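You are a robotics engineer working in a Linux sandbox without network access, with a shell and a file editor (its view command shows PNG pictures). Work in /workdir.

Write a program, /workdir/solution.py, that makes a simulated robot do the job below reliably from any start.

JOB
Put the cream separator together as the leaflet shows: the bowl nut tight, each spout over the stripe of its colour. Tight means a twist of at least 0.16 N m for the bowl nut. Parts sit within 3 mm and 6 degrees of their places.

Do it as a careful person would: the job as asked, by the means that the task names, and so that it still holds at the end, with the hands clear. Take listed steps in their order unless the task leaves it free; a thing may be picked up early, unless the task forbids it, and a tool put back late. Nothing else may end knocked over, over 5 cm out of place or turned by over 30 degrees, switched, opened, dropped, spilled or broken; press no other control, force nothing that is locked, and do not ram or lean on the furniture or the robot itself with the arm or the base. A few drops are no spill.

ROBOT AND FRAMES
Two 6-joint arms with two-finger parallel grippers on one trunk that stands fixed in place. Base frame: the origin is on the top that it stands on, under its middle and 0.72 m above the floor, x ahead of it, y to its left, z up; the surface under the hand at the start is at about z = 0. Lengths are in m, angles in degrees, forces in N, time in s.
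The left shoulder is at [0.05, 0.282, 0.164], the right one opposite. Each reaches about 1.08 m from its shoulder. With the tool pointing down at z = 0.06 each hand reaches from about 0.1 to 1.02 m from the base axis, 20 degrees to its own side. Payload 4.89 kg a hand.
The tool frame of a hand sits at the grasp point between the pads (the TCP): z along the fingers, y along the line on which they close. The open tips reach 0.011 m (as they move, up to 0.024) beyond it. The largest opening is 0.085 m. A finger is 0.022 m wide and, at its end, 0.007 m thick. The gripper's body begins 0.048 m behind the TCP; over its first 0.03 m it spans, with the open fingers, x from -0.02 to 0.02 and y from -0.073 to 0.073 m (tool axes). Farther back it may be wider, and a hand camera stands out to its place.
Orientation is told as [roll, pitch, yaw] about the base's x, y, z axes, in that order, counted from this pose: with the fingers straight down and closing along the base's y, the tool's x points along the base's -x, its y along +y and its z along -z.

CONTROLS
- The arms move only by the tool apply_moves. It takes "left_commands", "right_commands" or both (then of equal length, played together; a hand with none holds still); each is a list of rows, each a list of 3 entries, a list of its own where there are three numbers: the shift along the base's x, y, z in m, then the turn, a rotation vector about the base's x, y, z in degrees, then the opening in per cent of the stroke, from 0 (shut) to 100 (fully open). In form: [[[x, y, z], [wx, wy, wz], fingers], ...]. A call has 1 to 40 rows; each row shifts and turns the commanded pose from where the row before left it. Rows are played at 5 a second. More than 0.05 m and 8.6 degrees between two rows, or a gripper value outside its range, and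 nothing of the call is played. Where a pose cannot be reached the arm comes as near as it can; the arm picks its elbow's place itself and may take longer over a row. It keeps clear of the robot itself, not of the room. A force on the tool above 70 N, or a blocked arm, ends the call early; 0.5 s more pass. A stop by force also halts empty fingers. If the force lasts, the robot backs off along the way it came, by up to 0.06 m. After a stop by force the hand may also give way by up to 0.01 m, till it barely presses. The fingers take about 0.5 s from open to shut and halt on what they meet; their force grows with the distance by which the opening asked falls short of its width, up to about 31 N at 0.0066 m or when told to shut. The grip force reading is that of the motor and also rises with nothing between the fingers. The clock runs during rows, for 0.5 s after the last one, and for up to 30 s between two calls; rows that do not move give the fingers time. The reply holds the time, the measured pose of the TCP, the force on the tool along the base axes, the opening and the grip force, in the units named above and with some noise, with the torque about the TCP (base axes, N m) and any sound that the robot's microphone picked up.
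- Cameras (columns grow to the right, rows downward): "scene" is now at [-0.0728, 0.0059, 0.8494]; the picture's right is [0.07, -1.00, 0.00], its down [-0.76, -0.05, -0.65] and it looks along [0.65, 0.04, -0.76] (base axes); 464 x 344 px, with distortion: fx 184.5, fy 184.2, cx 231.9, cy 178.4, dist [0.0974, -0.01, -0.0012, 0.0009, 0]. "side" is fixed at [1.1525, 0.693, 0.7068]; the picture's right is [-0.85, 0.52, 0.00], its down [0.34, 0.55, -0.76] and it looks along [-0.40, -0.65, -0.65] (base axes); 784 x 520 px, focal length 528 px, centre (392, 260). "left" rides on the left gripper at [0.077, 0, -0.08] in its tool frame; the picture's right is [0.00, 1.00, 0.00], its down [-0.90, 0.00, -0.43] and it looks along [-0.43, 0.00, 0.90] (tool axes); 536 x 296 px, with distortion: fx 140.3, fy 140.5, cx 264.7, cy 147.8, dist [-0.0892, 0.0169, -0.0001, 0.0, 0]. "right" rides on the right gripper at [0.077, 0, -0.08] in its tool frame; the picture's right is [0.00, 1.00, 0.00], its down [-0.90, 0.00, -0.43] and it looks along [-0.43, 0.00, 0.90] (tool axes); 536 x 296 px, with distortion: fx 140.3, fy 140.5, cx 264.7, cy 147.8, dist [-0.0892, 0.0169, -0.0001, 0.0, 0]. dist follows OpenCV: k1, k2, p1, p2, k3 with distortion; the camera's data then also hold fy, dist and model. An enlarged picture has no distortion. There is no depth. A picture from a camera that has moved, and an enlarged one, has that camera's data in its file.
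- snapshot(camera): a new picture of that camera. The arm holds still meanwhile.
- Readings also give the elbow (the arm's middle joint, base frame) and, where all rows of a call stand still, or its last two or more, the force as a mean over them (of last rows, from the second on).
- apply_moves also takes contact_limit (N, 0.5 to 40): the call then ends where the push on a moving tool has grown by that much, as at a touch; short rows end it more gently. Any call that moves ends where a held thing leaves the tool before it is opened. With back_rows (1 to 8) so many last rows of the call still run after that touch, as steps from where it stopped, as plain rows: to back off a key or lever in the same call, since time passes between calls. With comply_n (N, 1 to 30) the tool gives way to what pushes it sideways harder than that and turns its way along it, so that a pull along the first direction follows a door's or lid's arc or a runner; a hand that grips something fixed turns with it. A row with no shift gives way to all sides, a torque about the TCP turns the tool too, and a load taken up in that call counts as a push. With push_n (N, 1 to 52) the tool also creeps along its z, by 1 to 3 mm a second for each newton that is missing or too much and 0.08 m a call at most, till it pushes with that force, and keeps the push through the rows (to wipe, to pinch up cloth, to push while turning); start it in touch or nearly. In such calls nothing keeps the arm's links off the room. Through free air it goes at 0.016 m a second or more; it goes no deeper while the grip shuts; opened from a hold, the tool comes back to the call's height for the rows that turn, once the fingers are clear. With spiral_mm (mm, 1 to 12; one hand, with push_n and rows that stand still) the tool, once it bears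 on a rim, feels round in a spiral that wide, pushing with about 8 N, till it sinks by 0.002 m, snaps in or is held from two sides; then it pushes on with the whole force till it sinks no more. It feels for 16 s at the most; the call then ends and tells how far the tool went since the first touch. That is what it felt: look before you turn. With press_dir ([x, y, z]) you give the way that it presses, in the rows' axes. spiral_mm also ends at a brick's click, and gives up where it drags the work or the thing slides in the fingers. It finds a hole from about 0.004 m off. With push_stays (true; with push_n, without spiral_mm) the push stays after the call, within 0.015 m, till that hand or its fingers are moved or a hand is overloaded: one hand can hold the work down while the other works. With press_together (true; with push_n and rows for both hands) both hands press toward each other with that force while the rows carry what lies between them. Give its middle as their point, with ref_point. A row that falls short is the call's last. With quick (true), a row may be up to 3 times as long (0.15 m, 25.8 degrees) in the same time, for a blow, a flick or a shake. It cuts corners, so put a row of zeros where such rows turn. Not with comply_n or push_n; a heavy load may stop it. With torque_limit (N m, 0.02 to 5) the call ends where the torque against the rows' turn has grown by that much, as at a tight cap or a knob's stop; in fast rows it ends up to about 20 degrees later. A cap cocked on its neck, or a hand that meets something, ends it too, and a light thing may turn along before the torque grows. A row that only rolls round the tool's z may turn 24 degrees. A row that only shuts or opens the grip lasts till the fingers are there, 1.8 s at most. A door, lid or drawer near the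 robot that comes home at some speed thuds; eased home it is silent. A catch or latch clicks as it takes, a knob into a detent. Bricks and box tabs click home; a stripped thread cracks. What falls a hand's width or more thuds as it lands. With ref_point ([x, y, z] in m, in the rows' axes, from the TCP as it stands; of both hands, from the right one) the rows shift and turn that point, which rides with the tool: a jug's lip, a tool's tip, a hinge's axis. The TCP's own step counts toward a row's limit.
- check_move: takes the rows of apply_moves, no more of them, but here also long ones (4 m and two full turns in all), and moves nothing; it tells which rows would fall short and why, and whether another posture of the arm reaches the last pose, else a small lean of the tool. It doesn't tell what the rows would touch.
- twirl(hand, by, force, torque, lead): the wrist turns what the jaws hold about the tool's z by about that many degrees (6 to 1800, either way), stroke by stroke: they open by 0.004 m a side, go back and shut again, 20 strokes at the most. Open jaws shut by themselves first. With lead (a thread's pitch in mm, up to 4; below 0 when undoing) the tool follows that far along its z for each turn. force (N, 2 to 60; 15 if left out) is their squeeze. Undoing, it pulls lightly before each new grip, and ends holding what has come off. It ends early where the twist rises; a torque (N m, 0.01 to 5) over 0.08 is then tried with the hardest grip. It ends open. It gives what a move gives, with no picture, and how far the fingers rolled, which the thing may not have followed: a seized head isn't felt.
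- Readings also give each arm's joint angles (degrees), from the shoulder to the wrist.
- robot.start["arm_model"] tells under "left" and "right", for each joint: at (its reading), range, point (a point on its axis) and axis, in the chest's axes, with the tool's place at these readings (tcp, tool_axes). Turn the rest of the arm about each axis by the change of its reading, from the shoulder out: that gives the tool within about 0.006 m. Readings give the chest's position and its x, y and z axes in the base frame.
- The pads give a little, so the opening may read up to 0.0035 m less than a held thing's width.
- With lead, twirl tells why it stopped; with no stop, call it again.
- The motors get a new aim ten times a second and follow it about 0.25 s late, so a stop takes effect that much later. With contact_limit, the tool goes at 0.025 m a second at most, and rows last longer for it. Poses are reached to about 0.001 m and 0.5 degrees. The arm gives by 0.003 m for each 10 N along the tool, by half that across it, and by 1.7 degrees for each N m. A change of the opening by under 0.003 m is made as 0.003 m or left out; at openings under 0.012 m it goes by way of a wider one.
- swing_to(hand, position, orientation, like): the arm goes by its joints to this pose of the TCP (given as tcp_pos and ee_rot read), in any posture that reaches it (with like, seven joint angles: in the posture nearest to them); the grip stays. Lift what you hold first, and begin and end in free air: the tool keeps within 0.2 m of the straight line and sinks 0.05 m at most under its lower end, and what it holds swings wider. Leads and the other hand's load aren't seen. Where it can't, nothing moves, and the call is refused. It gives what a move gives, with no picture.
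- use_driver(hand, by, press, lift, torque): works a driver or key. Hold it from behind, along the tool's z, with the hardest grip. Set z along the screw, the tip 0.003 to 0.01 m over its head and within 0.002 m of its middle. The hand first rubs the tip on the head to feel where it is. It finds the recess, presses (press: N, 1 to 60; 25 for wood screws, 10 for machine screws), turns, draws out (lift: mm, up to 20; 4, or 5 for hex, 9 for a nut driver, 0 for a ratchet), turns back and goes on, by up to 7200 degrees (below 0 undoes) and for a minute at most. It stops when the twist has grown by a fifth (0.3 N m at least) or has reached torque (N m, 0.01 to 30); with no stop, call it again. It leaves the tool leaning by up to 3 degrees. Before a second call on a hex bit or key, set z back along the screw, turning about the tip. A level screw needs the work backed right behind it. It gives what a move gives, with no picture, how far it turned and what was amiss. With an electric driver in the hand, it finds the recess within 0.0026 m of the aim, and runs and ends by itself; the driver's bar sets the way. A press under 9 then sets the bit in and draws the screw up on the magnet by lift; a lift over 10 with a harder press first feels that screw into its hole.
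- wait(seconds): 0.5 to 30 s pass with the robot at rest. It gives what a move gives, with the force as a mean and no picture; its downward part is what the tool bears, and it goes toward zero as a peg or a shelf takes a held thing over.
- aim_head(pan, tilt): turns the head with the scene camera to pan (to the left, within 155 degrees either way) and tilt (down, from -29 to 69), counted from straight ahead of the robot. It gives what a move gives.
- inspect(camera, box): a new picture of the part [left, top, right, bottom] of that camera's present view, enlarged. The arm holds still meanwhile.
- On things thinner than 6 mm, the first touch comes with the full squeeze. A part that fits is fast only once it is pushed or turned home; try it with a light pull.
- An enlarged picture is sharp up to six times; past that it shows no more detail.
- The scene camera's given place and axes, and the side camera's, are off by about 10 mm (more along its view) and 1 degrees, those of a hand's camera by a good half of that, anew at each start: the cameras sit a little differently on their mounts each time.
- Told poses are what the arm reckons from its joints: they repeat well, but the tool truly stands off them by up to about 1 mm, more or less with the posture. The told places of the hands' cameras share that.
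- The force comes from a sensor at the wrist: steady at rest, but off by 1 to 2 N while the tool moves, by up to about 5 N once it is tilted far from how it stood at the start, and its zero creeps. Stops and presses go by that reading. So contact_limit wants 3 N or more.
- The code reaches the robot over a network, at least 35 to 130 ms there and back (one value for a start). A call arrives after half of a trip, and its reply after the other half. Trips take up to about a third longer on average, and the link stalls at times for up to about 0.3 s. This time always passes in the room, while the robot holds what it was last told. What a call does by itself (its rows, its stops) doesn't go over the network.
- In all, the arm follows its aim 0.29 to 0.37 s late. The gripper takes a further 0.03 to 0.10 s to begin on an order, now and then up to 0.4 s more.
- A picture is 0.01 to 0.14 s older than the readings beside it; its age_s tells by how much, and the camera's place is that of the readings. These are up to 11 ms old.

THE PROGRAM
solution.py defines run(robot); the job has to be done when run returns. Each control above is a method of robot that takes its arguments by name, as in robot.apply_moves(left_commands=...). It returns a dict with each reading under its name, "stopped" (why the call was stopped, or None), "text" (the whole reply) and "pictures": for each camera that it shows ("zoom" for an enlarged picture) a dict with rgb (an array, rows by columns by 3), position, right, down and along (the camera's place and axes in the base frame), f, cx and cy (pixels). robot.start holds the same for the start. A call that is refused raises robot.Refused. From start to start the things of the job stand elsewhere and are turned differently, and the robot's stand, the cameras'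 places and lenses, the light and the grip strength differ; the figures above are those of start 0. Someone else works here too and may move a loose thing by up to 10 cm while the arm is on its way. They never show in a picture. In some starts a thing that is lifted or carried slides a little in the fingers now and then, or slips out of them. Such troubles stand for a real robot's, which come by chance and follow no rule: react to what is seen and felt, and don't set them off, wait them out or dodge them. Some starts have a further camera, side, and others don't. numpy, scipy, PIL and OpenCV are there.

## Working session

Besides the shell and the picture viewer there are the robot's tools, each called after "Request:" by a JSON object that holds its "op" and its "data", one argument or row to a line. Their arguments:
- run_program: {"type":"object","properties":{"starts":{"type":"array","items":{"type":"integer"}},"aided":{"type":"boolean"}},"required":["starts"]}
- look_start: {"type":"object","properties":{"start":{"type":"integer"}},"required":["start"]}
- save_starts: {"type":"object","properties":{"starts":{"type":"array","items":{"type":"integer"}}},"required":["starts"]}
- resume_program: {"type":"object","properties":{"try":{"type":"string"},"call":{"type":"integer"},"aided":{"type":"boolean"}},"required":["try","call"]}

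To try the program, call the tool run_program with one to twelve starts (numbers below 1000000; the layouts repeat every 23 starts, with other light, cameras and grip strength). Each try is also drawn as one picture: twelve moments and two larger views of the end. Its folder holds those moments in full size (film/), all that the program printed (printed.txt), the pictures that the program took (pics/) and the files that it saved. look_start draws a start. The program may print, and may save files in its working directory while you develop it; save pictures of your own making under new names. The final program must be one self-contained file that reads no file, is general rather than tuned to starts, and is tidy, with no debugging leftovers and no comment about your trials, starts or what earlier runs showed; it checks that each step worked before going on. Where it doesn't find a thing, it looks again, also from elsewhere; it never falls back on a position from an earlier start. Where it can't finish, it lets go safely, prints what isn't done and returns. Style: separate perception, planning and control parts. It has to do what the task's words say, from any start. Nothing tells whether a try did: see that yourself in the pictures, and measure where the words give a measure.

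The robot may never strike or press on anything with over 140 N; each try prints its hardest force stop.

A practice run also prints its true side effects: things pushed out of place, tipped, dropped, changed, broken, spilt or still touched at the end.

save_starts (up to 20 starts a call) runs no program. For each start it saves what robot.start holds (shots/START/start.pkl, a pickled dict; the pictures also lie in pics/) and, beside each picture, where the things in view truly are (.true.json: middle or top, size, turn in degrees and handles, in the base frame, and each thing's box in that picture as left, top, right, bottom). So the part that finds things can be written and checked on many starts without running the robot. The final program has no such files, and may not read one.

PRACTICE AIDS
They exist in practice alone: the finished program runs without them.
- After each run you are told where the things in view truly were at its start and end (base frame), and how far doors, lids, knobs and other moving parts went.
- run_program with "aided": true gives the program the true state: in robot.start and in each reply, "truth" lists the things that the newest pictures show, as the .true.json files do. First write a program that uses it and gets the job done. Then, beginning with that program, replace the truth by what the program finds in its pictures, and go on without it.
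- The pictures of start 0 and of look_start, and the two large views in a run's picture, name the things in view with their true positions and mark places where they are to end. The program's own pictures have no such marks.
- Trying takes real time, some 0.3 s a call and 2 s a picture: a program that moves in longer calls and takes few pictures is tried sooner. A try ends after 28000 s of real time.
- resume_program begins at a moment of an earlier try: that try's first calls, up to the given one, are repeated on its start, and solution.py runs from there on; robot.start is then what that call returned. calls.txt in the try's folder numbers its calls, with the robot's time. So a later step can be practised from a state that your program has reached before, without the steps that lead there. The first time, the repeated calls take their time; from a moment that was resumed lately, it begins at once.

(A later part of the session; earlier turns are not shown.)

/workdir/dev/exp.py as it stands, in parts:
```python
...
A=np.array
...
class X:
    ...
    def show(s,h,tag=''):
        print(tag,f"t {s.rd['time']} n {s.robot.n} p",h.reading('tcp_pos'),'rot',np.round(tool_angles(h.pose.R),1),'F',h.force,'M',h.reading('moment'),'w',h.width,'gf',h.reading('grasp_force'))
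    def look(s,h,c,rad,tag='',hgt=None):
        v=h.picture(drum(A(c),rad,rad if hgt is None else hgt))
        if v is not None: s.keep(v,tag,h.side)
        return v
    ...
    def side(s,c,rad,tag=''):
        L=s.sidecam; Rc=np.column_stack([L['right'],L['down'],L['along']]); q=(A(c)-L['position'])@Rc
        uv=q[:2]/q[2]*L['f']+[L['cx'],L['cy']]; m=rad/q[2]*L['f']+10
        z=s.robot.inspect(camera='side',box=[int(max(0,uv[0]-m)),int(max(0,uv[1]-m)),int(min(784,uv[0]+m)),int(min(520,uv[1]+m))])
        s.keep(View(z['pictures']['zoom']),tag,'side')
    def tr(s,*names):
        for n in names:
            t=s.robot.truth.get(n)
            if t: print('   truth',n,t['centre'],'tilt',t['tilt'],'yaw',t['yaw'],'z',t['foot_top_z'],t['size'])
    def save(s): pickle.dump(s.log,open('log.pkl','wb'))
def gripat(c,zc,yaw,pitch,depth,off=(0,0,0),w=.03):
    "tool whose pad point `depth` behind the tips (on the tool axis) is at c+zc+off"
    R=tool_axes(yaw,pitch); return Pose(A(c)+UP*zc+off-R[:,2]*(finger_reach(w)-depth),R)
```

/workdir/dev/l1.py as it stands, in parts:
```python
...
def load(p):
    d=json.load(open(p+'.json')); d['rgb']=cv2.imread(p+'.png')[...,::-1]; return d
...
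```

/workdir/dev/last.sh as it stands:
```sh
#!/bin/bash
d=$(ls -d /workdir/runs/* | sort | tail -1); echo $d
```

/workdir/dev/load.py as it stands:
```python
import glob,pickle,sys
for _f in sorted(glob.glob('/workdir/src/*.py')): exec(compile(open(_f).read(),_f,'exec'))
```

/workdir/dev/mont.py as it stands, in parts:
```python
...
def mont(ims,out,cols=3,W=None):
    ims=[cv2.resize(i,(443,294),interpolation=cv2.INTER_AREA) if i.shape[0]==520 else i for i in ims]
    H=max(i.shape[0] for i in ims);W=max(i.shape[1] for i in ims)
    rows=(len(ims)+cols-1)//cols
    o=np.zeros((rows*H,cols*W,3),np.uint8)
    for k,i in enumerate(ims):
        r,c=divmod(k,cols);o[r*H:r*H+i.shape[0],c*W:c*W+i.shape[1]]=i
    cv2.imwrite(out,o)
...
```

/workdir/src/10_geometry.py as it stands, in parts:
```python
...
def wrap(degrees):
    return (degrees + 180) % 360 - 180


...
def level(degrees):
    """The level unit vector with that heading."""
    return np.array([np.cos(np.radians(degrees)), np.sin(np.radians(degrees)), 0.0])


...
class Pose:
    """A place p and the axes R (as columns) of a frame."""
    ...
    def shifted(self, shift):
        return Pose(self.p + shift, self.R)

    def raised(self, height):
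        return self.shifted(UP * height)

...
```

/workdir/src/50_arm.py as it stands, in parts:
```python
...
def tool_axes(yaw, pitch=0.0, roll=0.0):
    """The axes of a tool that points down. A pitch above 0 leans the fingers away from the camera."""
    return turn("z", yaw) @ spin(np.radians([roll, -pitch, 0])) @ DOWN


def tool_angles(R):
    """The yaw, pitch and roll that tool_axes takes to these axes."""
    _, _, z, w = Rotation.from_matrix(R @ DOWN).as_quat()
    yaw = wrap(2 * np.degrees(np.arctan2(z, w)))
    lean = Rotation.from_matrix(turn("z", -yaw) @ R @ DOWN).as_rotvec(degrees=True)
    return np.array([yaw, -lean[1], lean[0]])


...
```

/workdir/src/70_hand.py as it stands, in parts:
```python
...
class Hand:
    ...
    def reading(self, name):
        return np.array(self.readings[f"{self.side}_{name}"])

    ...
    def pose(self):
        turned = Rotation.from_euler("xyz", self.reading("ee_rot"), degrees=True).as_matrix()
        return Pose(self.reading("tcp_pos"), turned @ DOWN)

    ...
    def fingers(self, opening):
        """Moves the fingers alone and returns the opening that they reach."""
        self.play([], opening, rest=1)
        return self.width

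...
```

View /workdir/tmp/a.png

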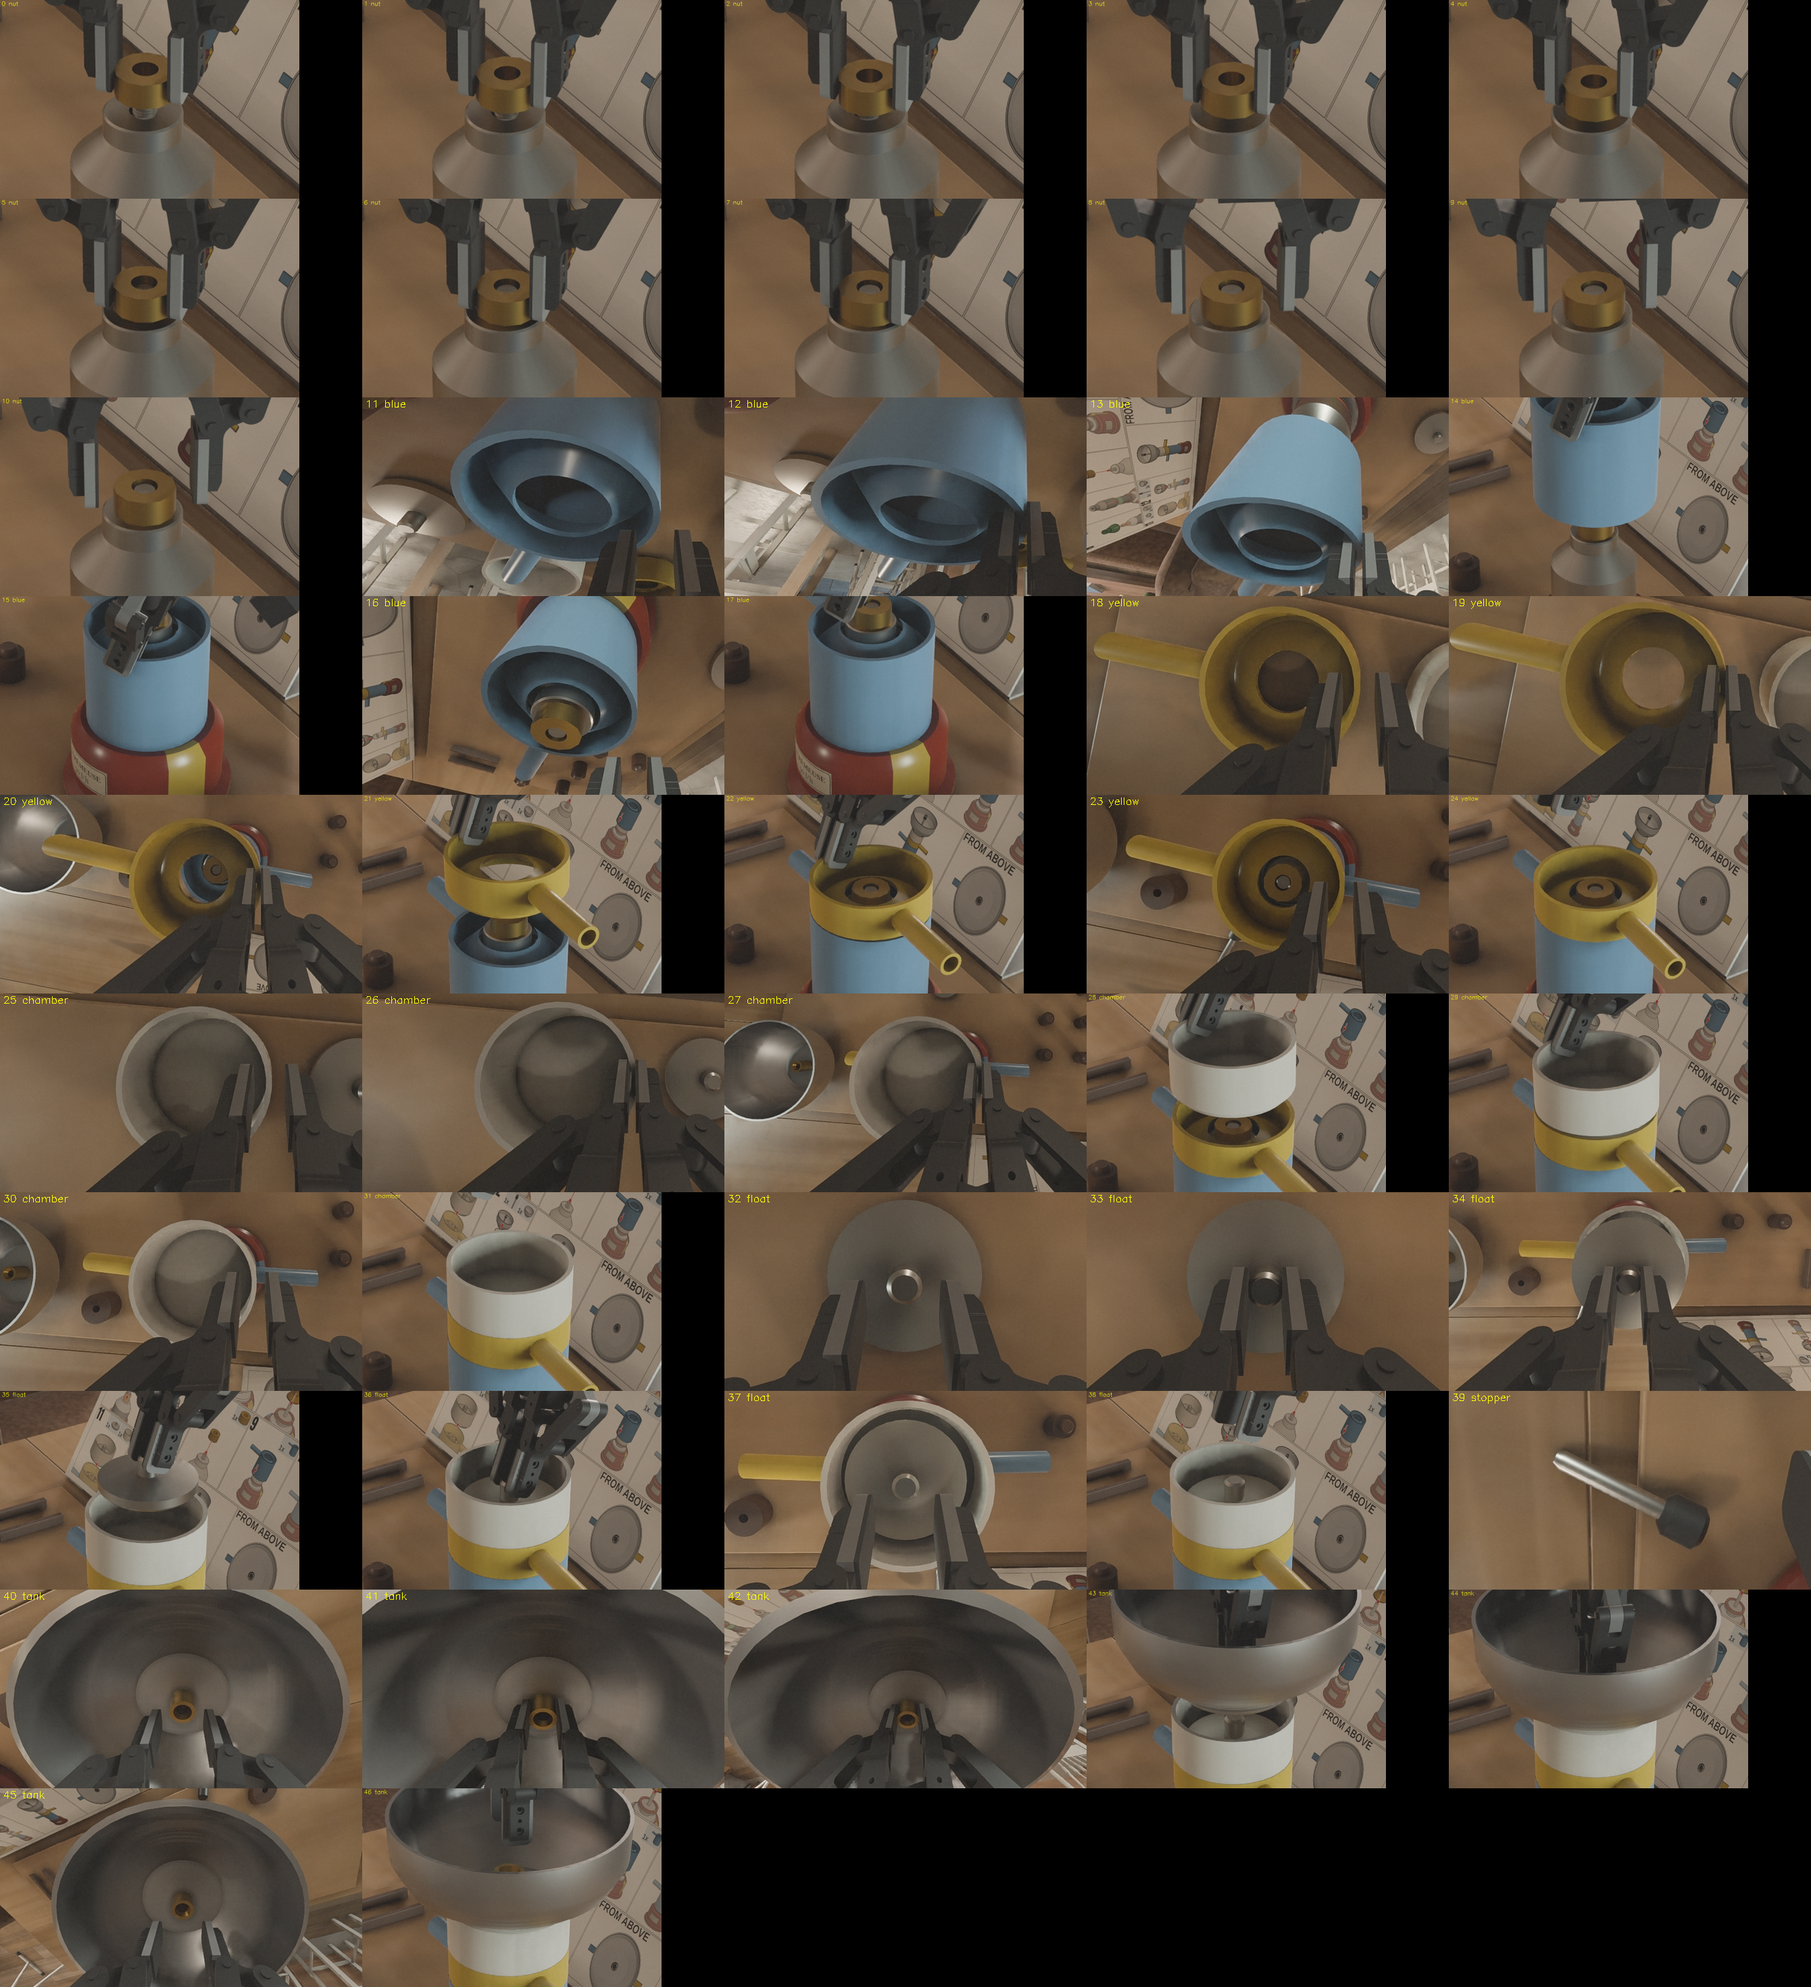

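```bash
cd /workdir
grep -n "38[01]\.\|372\.\|40[45]\." runs/011_start0/calls.txt | head
cat > solution.py <<'E'
exec(open('/workdir/dev/exp.py').read())
def run(robot):
    x=X(robot); h=x.R; l=x.L; B=A([.7214,-.0107,0])
    def st(t):
        x.side(B+UP*.15,.07,'nut'); T=x.robot.truth
        print(t,'yaw',round(tool_angles(h.pose.R)[0],1),'z',h.pose.p[2],'F',h.force,'Mz',h.reading('moment')[2],'L',l.force,l.reading('moment'),[T[n]['yaw'] for n in('bowl nut','bowl hood','bowl foot')])
    z=h.pose.p[2]-.0008; h.fingers(.038); h.go(Pose([B[0],B[1],z],tool_axes(120)))
    g=gripat(B,.125,-30,80,.008,w=.071); back=g.shifted(-g.axis*.07)
    l.go(back.raised(.12),back,opening=STROKE); l.go(g,step=.01,contact_limit=5); x.show(l,'at'); l.fingers(0); x.show(l,'hold')
    h.fingers(0); st('grip'); y=120
    for k in range(14):
        y-=12; h.go(Pose([B[0],B[1],z],tool_axes(y)),rest=2); st(k)
        if abs(h.reading('moment')[2])>.3: break
    h.fingers(.04); st('open'); l.fingers(STROKE); l.go(back,back.raised(.12),step=.03); h.go(h.aim.raised(.05),Pose((.65,-.35,.35),tool_axes(0))); st('end')
    h=l; c=A([.571,.088,.015]); d=level(-18)
    for p,yw in (((.58,.09,.09),0),((.58,.1,.09),-90),((.56,.1,.09),90)):
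        h.go(Pose(A(p)+UP*.05,tool_axes(yw)),Pose(p,tool_axes(yw)),rest=1); x.look(h,c,.045,'stopper',.01)
    k=c+d*.030+UP*.005
    g=gripat(k,0,-18,0,.006,w=.022); h.go(g.raised(.05),opening=.04); h.go(g,step=.008,contact_limit=4); h.fingers(0); x.show(h,'knob'); h.go(g.raised(.05),rest=1); x.look(h,c+UP*.05,.045,'stopper',.01); x.tr('tap stopper')
    S=A([.53,.15,.012]); g=gripat(S,0,100,0,.006,w=.022); h.go(g.raised(.06)); h.go(g.raised(-.004),step=.004,contact_limit=3); h.fingers(.04); h.go(g.raised(.04),rest=4); x.look(h,S,.06,'stopper',.01); x.tr('tap stopper')
    t=x.robot.truth['tap stopper']; hd=100+wrap(2*(t['yaw']-90-100))/2; k=A(t['centre'])+level(hd)*.031; k[2]=.0135; print('heading',hd,k)
    # body leans toward the knob end, camera on the upper side
    g=gripat(k,0,hd,-45,.006,w=.022); h.go(g.raised(.06),g.raised(.02),rest=1); x.look(h,t['centre'],.05,'stopper',.01); h.go(g,step=.005,contact_limit=4); h.fingers(0); x.show(h,'knob')
    h.go(g.raised(.12),step=.03,rest=1); x.look(h,A(t['centre'])+UP*.12,.05,'stopper',.01); x.tr('tap stopper')
    T=A([.6811,.3403,0]); g=gripat(T,.18,0,48,.006,w=.022); h.go(g,rest=2); x.look(h,T+UP*.13,.03,'stopper',.06); x.side(T+UP*.12,.07,'stopper'); x.tr('tap stopper')
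    t=x.robot.truth['tap stopper']; e=(T-t['centre'])*[1,1,0]; g=g.shifted(e); h.go(g.raised(-.05),step=.02,rest=1); x.look(h,T+UP*.08,.03,'stopper',.06); x.side(T+UP*.08,.07,'stopper'); x.tr('tap stopper')
    h.go(g.raised(-.11),step=.003,contact_limit=4); x.show(h,'in'); x.look(h,T+UP*.06,.03,'stopper',.04); x.side(T+UP*.08,.07,'stopper'); x.tr('tap stopper')
    h.fingers(.04); h.go(h.aim.shifted(-g.axis*.04),rest=2); x.look(h,T+UP*.06,.03,'stopper',.04); x.side(T+UP*.06,.07,'stopper'); x.tr('tap stopper','milk tank')
    x.save()
E
```

```text
235:235 372.4 s apply_moves
236:236 372.5 s inspect
240:240 381.1 s apply_moves
241:241 381.2 s inspect
244:244 404.4 s twirl
245:245 404.5 s inspect
```

```bash
cd /workdir; sed -i 's/gripat(T,.18,0,48/gripat(T,.18,0,40/' solution.py
```

```text
(no output)
```

Request:
{"op": "resume_program", "data": {
  "try": "011_start0",
  "call": 241,
  "aided": true
}}

```text
start 0: the program ran to its end; ended at 469 s after 65 calls; force stops 0; side effects: none; picture: runs/012_start0/film.png
truly, at the start (base frame, m): bowl foot middle [0.664, -0.132, 0.058], turned -93.0 degrees; brass distributor middle [0.822, -0.125, 0.039], turned -15.0 degrees; cone disc middle [0.921, -0.386, 0.03], turned 90.0 degrees; cone disc middle [0.921, -0.296, 0.03], turned 90.0 degrees; rubber ring middle [0.656, -0.386, 0.025], turned 90.0 degrees; cone disc middle [0.921, -0.206, 0.03], turned 90.0 degrees; cone disc middle [0.836, -0.386, 0.03], turned 90.0 degrees; cone disc middle [0.836, -0.296, 0.03], turned 90.0 degrees; bowl hood middle [0.656, -0.271, 0.042], turned 90.0 degrees; cone disc middle [0.836, -0.206, 0.03], turned 90.0 degrees; cone disc middle [0.751, -0.386, 0.03], turned 90.0 degrees; cone disc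 middle [0.751, -0.296, 0.03], turned 90.0 degrees; milk tank middle [0.681, 0.34, 0.05], turned 68.0 degrees; green top cone middle [0.751, -0.206, 0.036], turned 90.0 degrees; blue milk spout middle [0.76, 0.139, 0.053], turned 0.0 degrees; tap stopper middle [0.571, 0.088, 0.015], turned 72.0 degrees
truly, at the end (base frame, m): bowl foot middle [0.722, -0.011, 0.134], turned -103.0 degrees; rubber ring middle [0.722, -0.012, 0.104], turned 79.0 degrees; bowl hood middle [0.722, -0.012, 0.139], turned 80.0 degrees; milk tank middle [0.682, 0.34, 0.05], turned 68.0 degrees; blue milk spout middle [0.761, 0.139, 0.053], turned 0.0 degrees; tap stopper middle [0.682, 0.339, 0.062], turned 96.0 degrees; yellow cream spout middle [0.901, 0.329, 0.027], turned 90.0 degrees; float chamber middle [0.908, 0.164, 0.032], turned 90.0 degrees; tin float middle [0.908, 0.046, 0.024], turned 90.0 degrees; bowl nut middle [0.722, -0.011, 0.177], turned 175.0 degrees; separator leaflet middle [0.456, -0.263, 0.133], turned 91.0 degrees; address label middle [0.67, 0.7, 0.075], turned 90.0 degrees; separator stand middle [0.721, -0.011, 0.054], turned 90.0 degrees; label feeder middle [0.644, 0.7, 0.038], turned 90.0 degrees; drying board middle [0.768, -0.003, 0.021], turned 90.0 degrees; pasta box middle [0.81, 0.69, 0.03], turned 93.0 degrees
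 0.14] w 0.0707 gf 30.1
grip yaw 120.1 z 0.1954 F [1.7 0.9 1.7] Mz -0.04 L [-5.   0.6  1.8] [0.13 0.07 0.06] [-123.0, 81.0, -102.0]
0 yaw 108.3 z 0.1954 F [1.6 0.2 0.2] Mz 0.05 L [-3.9 -1.   0.8] [-0.09 -0.05  0.05] [-135.0, 81.0, -102.0]
1 yaw 96.4 z 0.1954 F [2.4 0.3 1.1] Mz 0.12 L [-5.7  0.1  1.9] [ 0.16  0.21 -0.01] [-146.0, 81.0, -103.0]
2 yaw 84.5 z 0.1953 F [ 0.7 -0.6  0.7] Mz 0.25 L [-2.5  0.9  1.7] [-0.07 -0.24 -0.1 ] [-158.0, 81.0, -103.0]
3 yaw 72.3 z 0.1952 F [-0.2  0.3  0.6] Mz 0.12 L [-2.4  0.9  1.3] [ 0.11  0.2  -0.02] [-161.0, 81.0, -103.0]
4 yaw 60.7 z 0.1952 F [-0.2 -0.1  0.5] Mz 0.28 L [-2.9  1.1  2. ] [ 0.01 -0.1  -0.09] [-164.0, 80.0, -103.0]
5 yaw 48.7 z 0.1951 F [ 1.2 -0.4  0. ] Mz 0.28 L [-1.2  0.2  1. ] [-0.07 -0.12 -0.18] [-175.0, 80.0, -104.0]
6 yaw 36.8 z 0.1951 F [ 0.6 -0.3 -0.5] Mz 0.31 L [-1.9  0.2  1.1] [-0.04 -0.14 -0.15] [174.0, 80.0, -104.0]
open yaw 36.3 z 0.1951 F [ 0.2 -0.8 -0.1] Mz -0.02 L [-3.1  0.1  0.9] [0.11 0.11 0.26] [175.0, 80.0, -103.0]
end yaw -0.0 z 0.3498 F [ 0.2 -0.9 -0.2] Mz -0.01 L [-2.   0.6  0.5] [0.01 0.   0.15] [175.0, 80.0, -103.0]
knob t 437.0 n 38 p [0.5989 0.0788 0.0399] rot [-17.8  -0.    0. ] F [-1.3  0.2  0.9] M [-0.02 -0.21  0.02] w 0.0216 gf 30.7
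   truth tap stopper [0.57, 0.088, 0.064] tilt 75 yaw 74.0 z [0.041, 0.087] [0.022, 0.022, 0.083]
  > stopped in row 14 (left hand): the force on the tool changed by as much as was asked; 
   truth tap stopper [0.533, 0.118, 0.009] tilt 84 yaw -169.0 z [-0.007, 0.024] [0.022, 0.022, 0.083]
heading 101.0 [0.52708492 0.14843044 0.0135    ]
knob t 453.6 n 49 p [0.5246 0.1617 0.027 ] rot [ 1.012e+02 -4.520e+01  1.000e-01] F [-1.1  1.7  0.6] M [-0.11 -0.06  0.08] w 0.0221 gf 30.8
   truth tap stopper [0.533, 0.118, 0.129] tilt 84 yaw -168.0 z [0.113, 0.145] [0.022, 0.022, 0.083]
   truth tap stopper [0.685, 0.34, 0.149] tilt 2 yaw 96.0 z [0.107, 0.191] [0.022, 0.022, 0.083]
   truth tap stopper [0.681, 0.339, 0.1] tilt 2 yaw 96.0 z [0.058, 0.142] [0.022, 0.022, 0.083]
  > stopped in row 15 (left hand): the force on the tool changed by as much as was asked; 
in t 465.6 n 58 p [0.6654 0.3401 0.1074] rot [ 0.1 39.9 -0.2] F [-2.1 -0.8  2.3] M [ 0.07 -0.15  0.16] w 0.0221 gf 30.5
   truth tap stopper [0.681, 0.34, 0.062] tilt 2 yaw 96.0 z [0.02, 0.104] [0.022, 0.022, 0.083]
   truth tap stopper [0.682, 0.339, 0.062] tilt 0 yaw 96.0 z [0.02, 0.103] [0.022, 0.022, 0.083]
   truth milk tank [0.682, 0.34, 0.05] tilt 0 yaw 68.0 z [0.01, 0.09] [0.184, 0.184, 0.08]
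```

```bash
cd /workdir; python3 - <<'E'
import pickle,glob,sys
sys.path.insert(0,'dev'); from mont import *
L=pickle.load(open(sorted(glob.glob('runs/*'))[-1]+'/log.pkl','rb'))
mont([lab(e['pic']['rgb'],f"{i} {e['tag']}",.75) for i,e in enumerate(L) if e['tag']=='stopper' or i==1],'tmp/a.png',4)
E
cat $(dev/last.sh)/printed.txt | cut -c1-170 | head -24
```

```text
at t 393.8 n 6 p [ 0.7146 -0.006   0.1266] rot [-30.   79.9  -0.2] F [-2.1  0.   1.4] M [0.08 0.11 0.22] w 0.0853 gf 0.1
hold t 395.5 n 7 p [ 0.7138 -0.0058  0.1267] rot [-30.2  80.1  -0.1] F [-4.9  0.5  1.1] M [0.02 0.01 0.14] w 0.0707 gf 30.1
grip yaw 120.1 z 0.1954 F [1.7 0.9 1.7] Mz -0.04 L [-5.   0.6  1.8] [0.13 0.07 0.06] [-123.0, 81.0, -102.0]
0 yaw 108.3 z 0.1954 F [1.6 0.2 0.2] Mz 0.05 L [-3.9 -1.   0.8] [-0.09 -0.05  0.05] [-135.0, 81.0, -102.0]
1 yaw 96.4 z 0.1954 F [2.4 0.3 1.1] Mz 0.12 L [-5.7  0.1  1.9] [ 0.16  0.21 -0.01] [-146.0, 81.0, -103.0]
2 yaw 84.5 z 0.1953 F [ 0.7 -0.6  0.7] Mz 0.25 L [-2.5  0.9  1.7] [-0.07 -0.24 -0.1 ] [-158.0, 81.0, -103.0]
3 yaw 72.3 z 0.1952 F [-0.2  0.3  0.6] Mz 0.12 L [-2.4  0.9  1.3] [ 0.11  0.2  -0.02] [-161.0, 81.0, -103.0]
4 yaw 60.7 z 0.1952 F [-0.2 -0.1  0.5] Mz 0.28 L [-2.9  1.1  2. ] [ 0.01 -0.1  -0.09] [-164.0, 80.0, -103.0]
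5 yaw 48.7 z 0.1951 F [ 1.2 -0.4  0. ] Mz 0.28 L [-1.2  0.2  1. ] [-0.07 -0.12 -0.18] [-175.0, 80.0, -104.0]
6 yaw 36.8 z 0.1951 F [ 0.6 -0.3 -0.5] Mz 0.31 L [-1.9  0.2  1.1] [-0.04 -0.14 -0.15] [174.0, 80.0, -104.0]
open yaw 36.3 z 0.1951 F [ 0.2 -0.8 -0.1] Mz -0.02 L [-3.1  0.1  0.9] [0.11 0.11 0.26] [175.0, 80.0, -103.0]
end yaw -0.0 z 0.3498 F [ 0.2 -0.9 -0.2] Mz -0.01 L [-2.   0.6  0.5] [0.01 0.   0.15] [175.0, 80.0, -103.0]
knob t 437.0 n 38 p [0.5989 0.0788 0.0399] rot [-17.8  -0.    0. ] F [-1.3  0.2  0.9] M [-0.02 -0.21  0.02] w 0.0216 gf 30.7
   truth tap stopper [0.57, 0.088, 0.064] tilt 75 yaw 74.0 z [0.041, 0.087] [0.022, 0.022, 0.083]
  > stopped in row 14 (left hand): the force on the tool changed by as much as was asked; 
   truth tap stopper [0.533, 0.118, 0.009] tilt 84 yaw -169.0 z [-0.007, 0.024] [0.022, 0.022, 0.083]
heading 101.0 [0.52708492 0.14843044 0.0135    ]
knob t 453.6 n 49 p [0.5246 0.1617 0.027 ] rot [ 1.012e+02 -4.520e+01  1.000e-01] F [-1.1  1.7  0.6] M [-0.11 -0.06  0.08] w 0.0221 gf 30.8
   truth tap stopper [0.533, 0.118, 0.129] tilt 84 yaw -168.0 z [0.113, 0.145] [0.022, 0.022, 0.083]
   truth tap stopper [0.685, 0.34, 0.149] tilt 2 yaw 96.0 z [0.107, 0.191] [0.022, 0.022, 0.083]
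   truth tap stopper [0.681, 0.339, 0.1] tilt 2 yaw 96.0 z [0.058, 0.142] [0.022, 0.022, 0.083]
  > stopped in row 15 (left hand): the force on the tool changed by as much as was asked; 
in t 465.6 n 58 p [0.6654 0.3401 0.1074] rot [ 0.1 39.9 -0.2] F [-2.1 -0.8  2.3] M [ 0.07 -0.15  0.16] w 0.0221 gf 30.5
   truth tap stopper [0.681, 0.34, 0.062] tilt 2 yaw 96.0 z [0.02, 0.104] [0.022, 0.022, 0.083]
```

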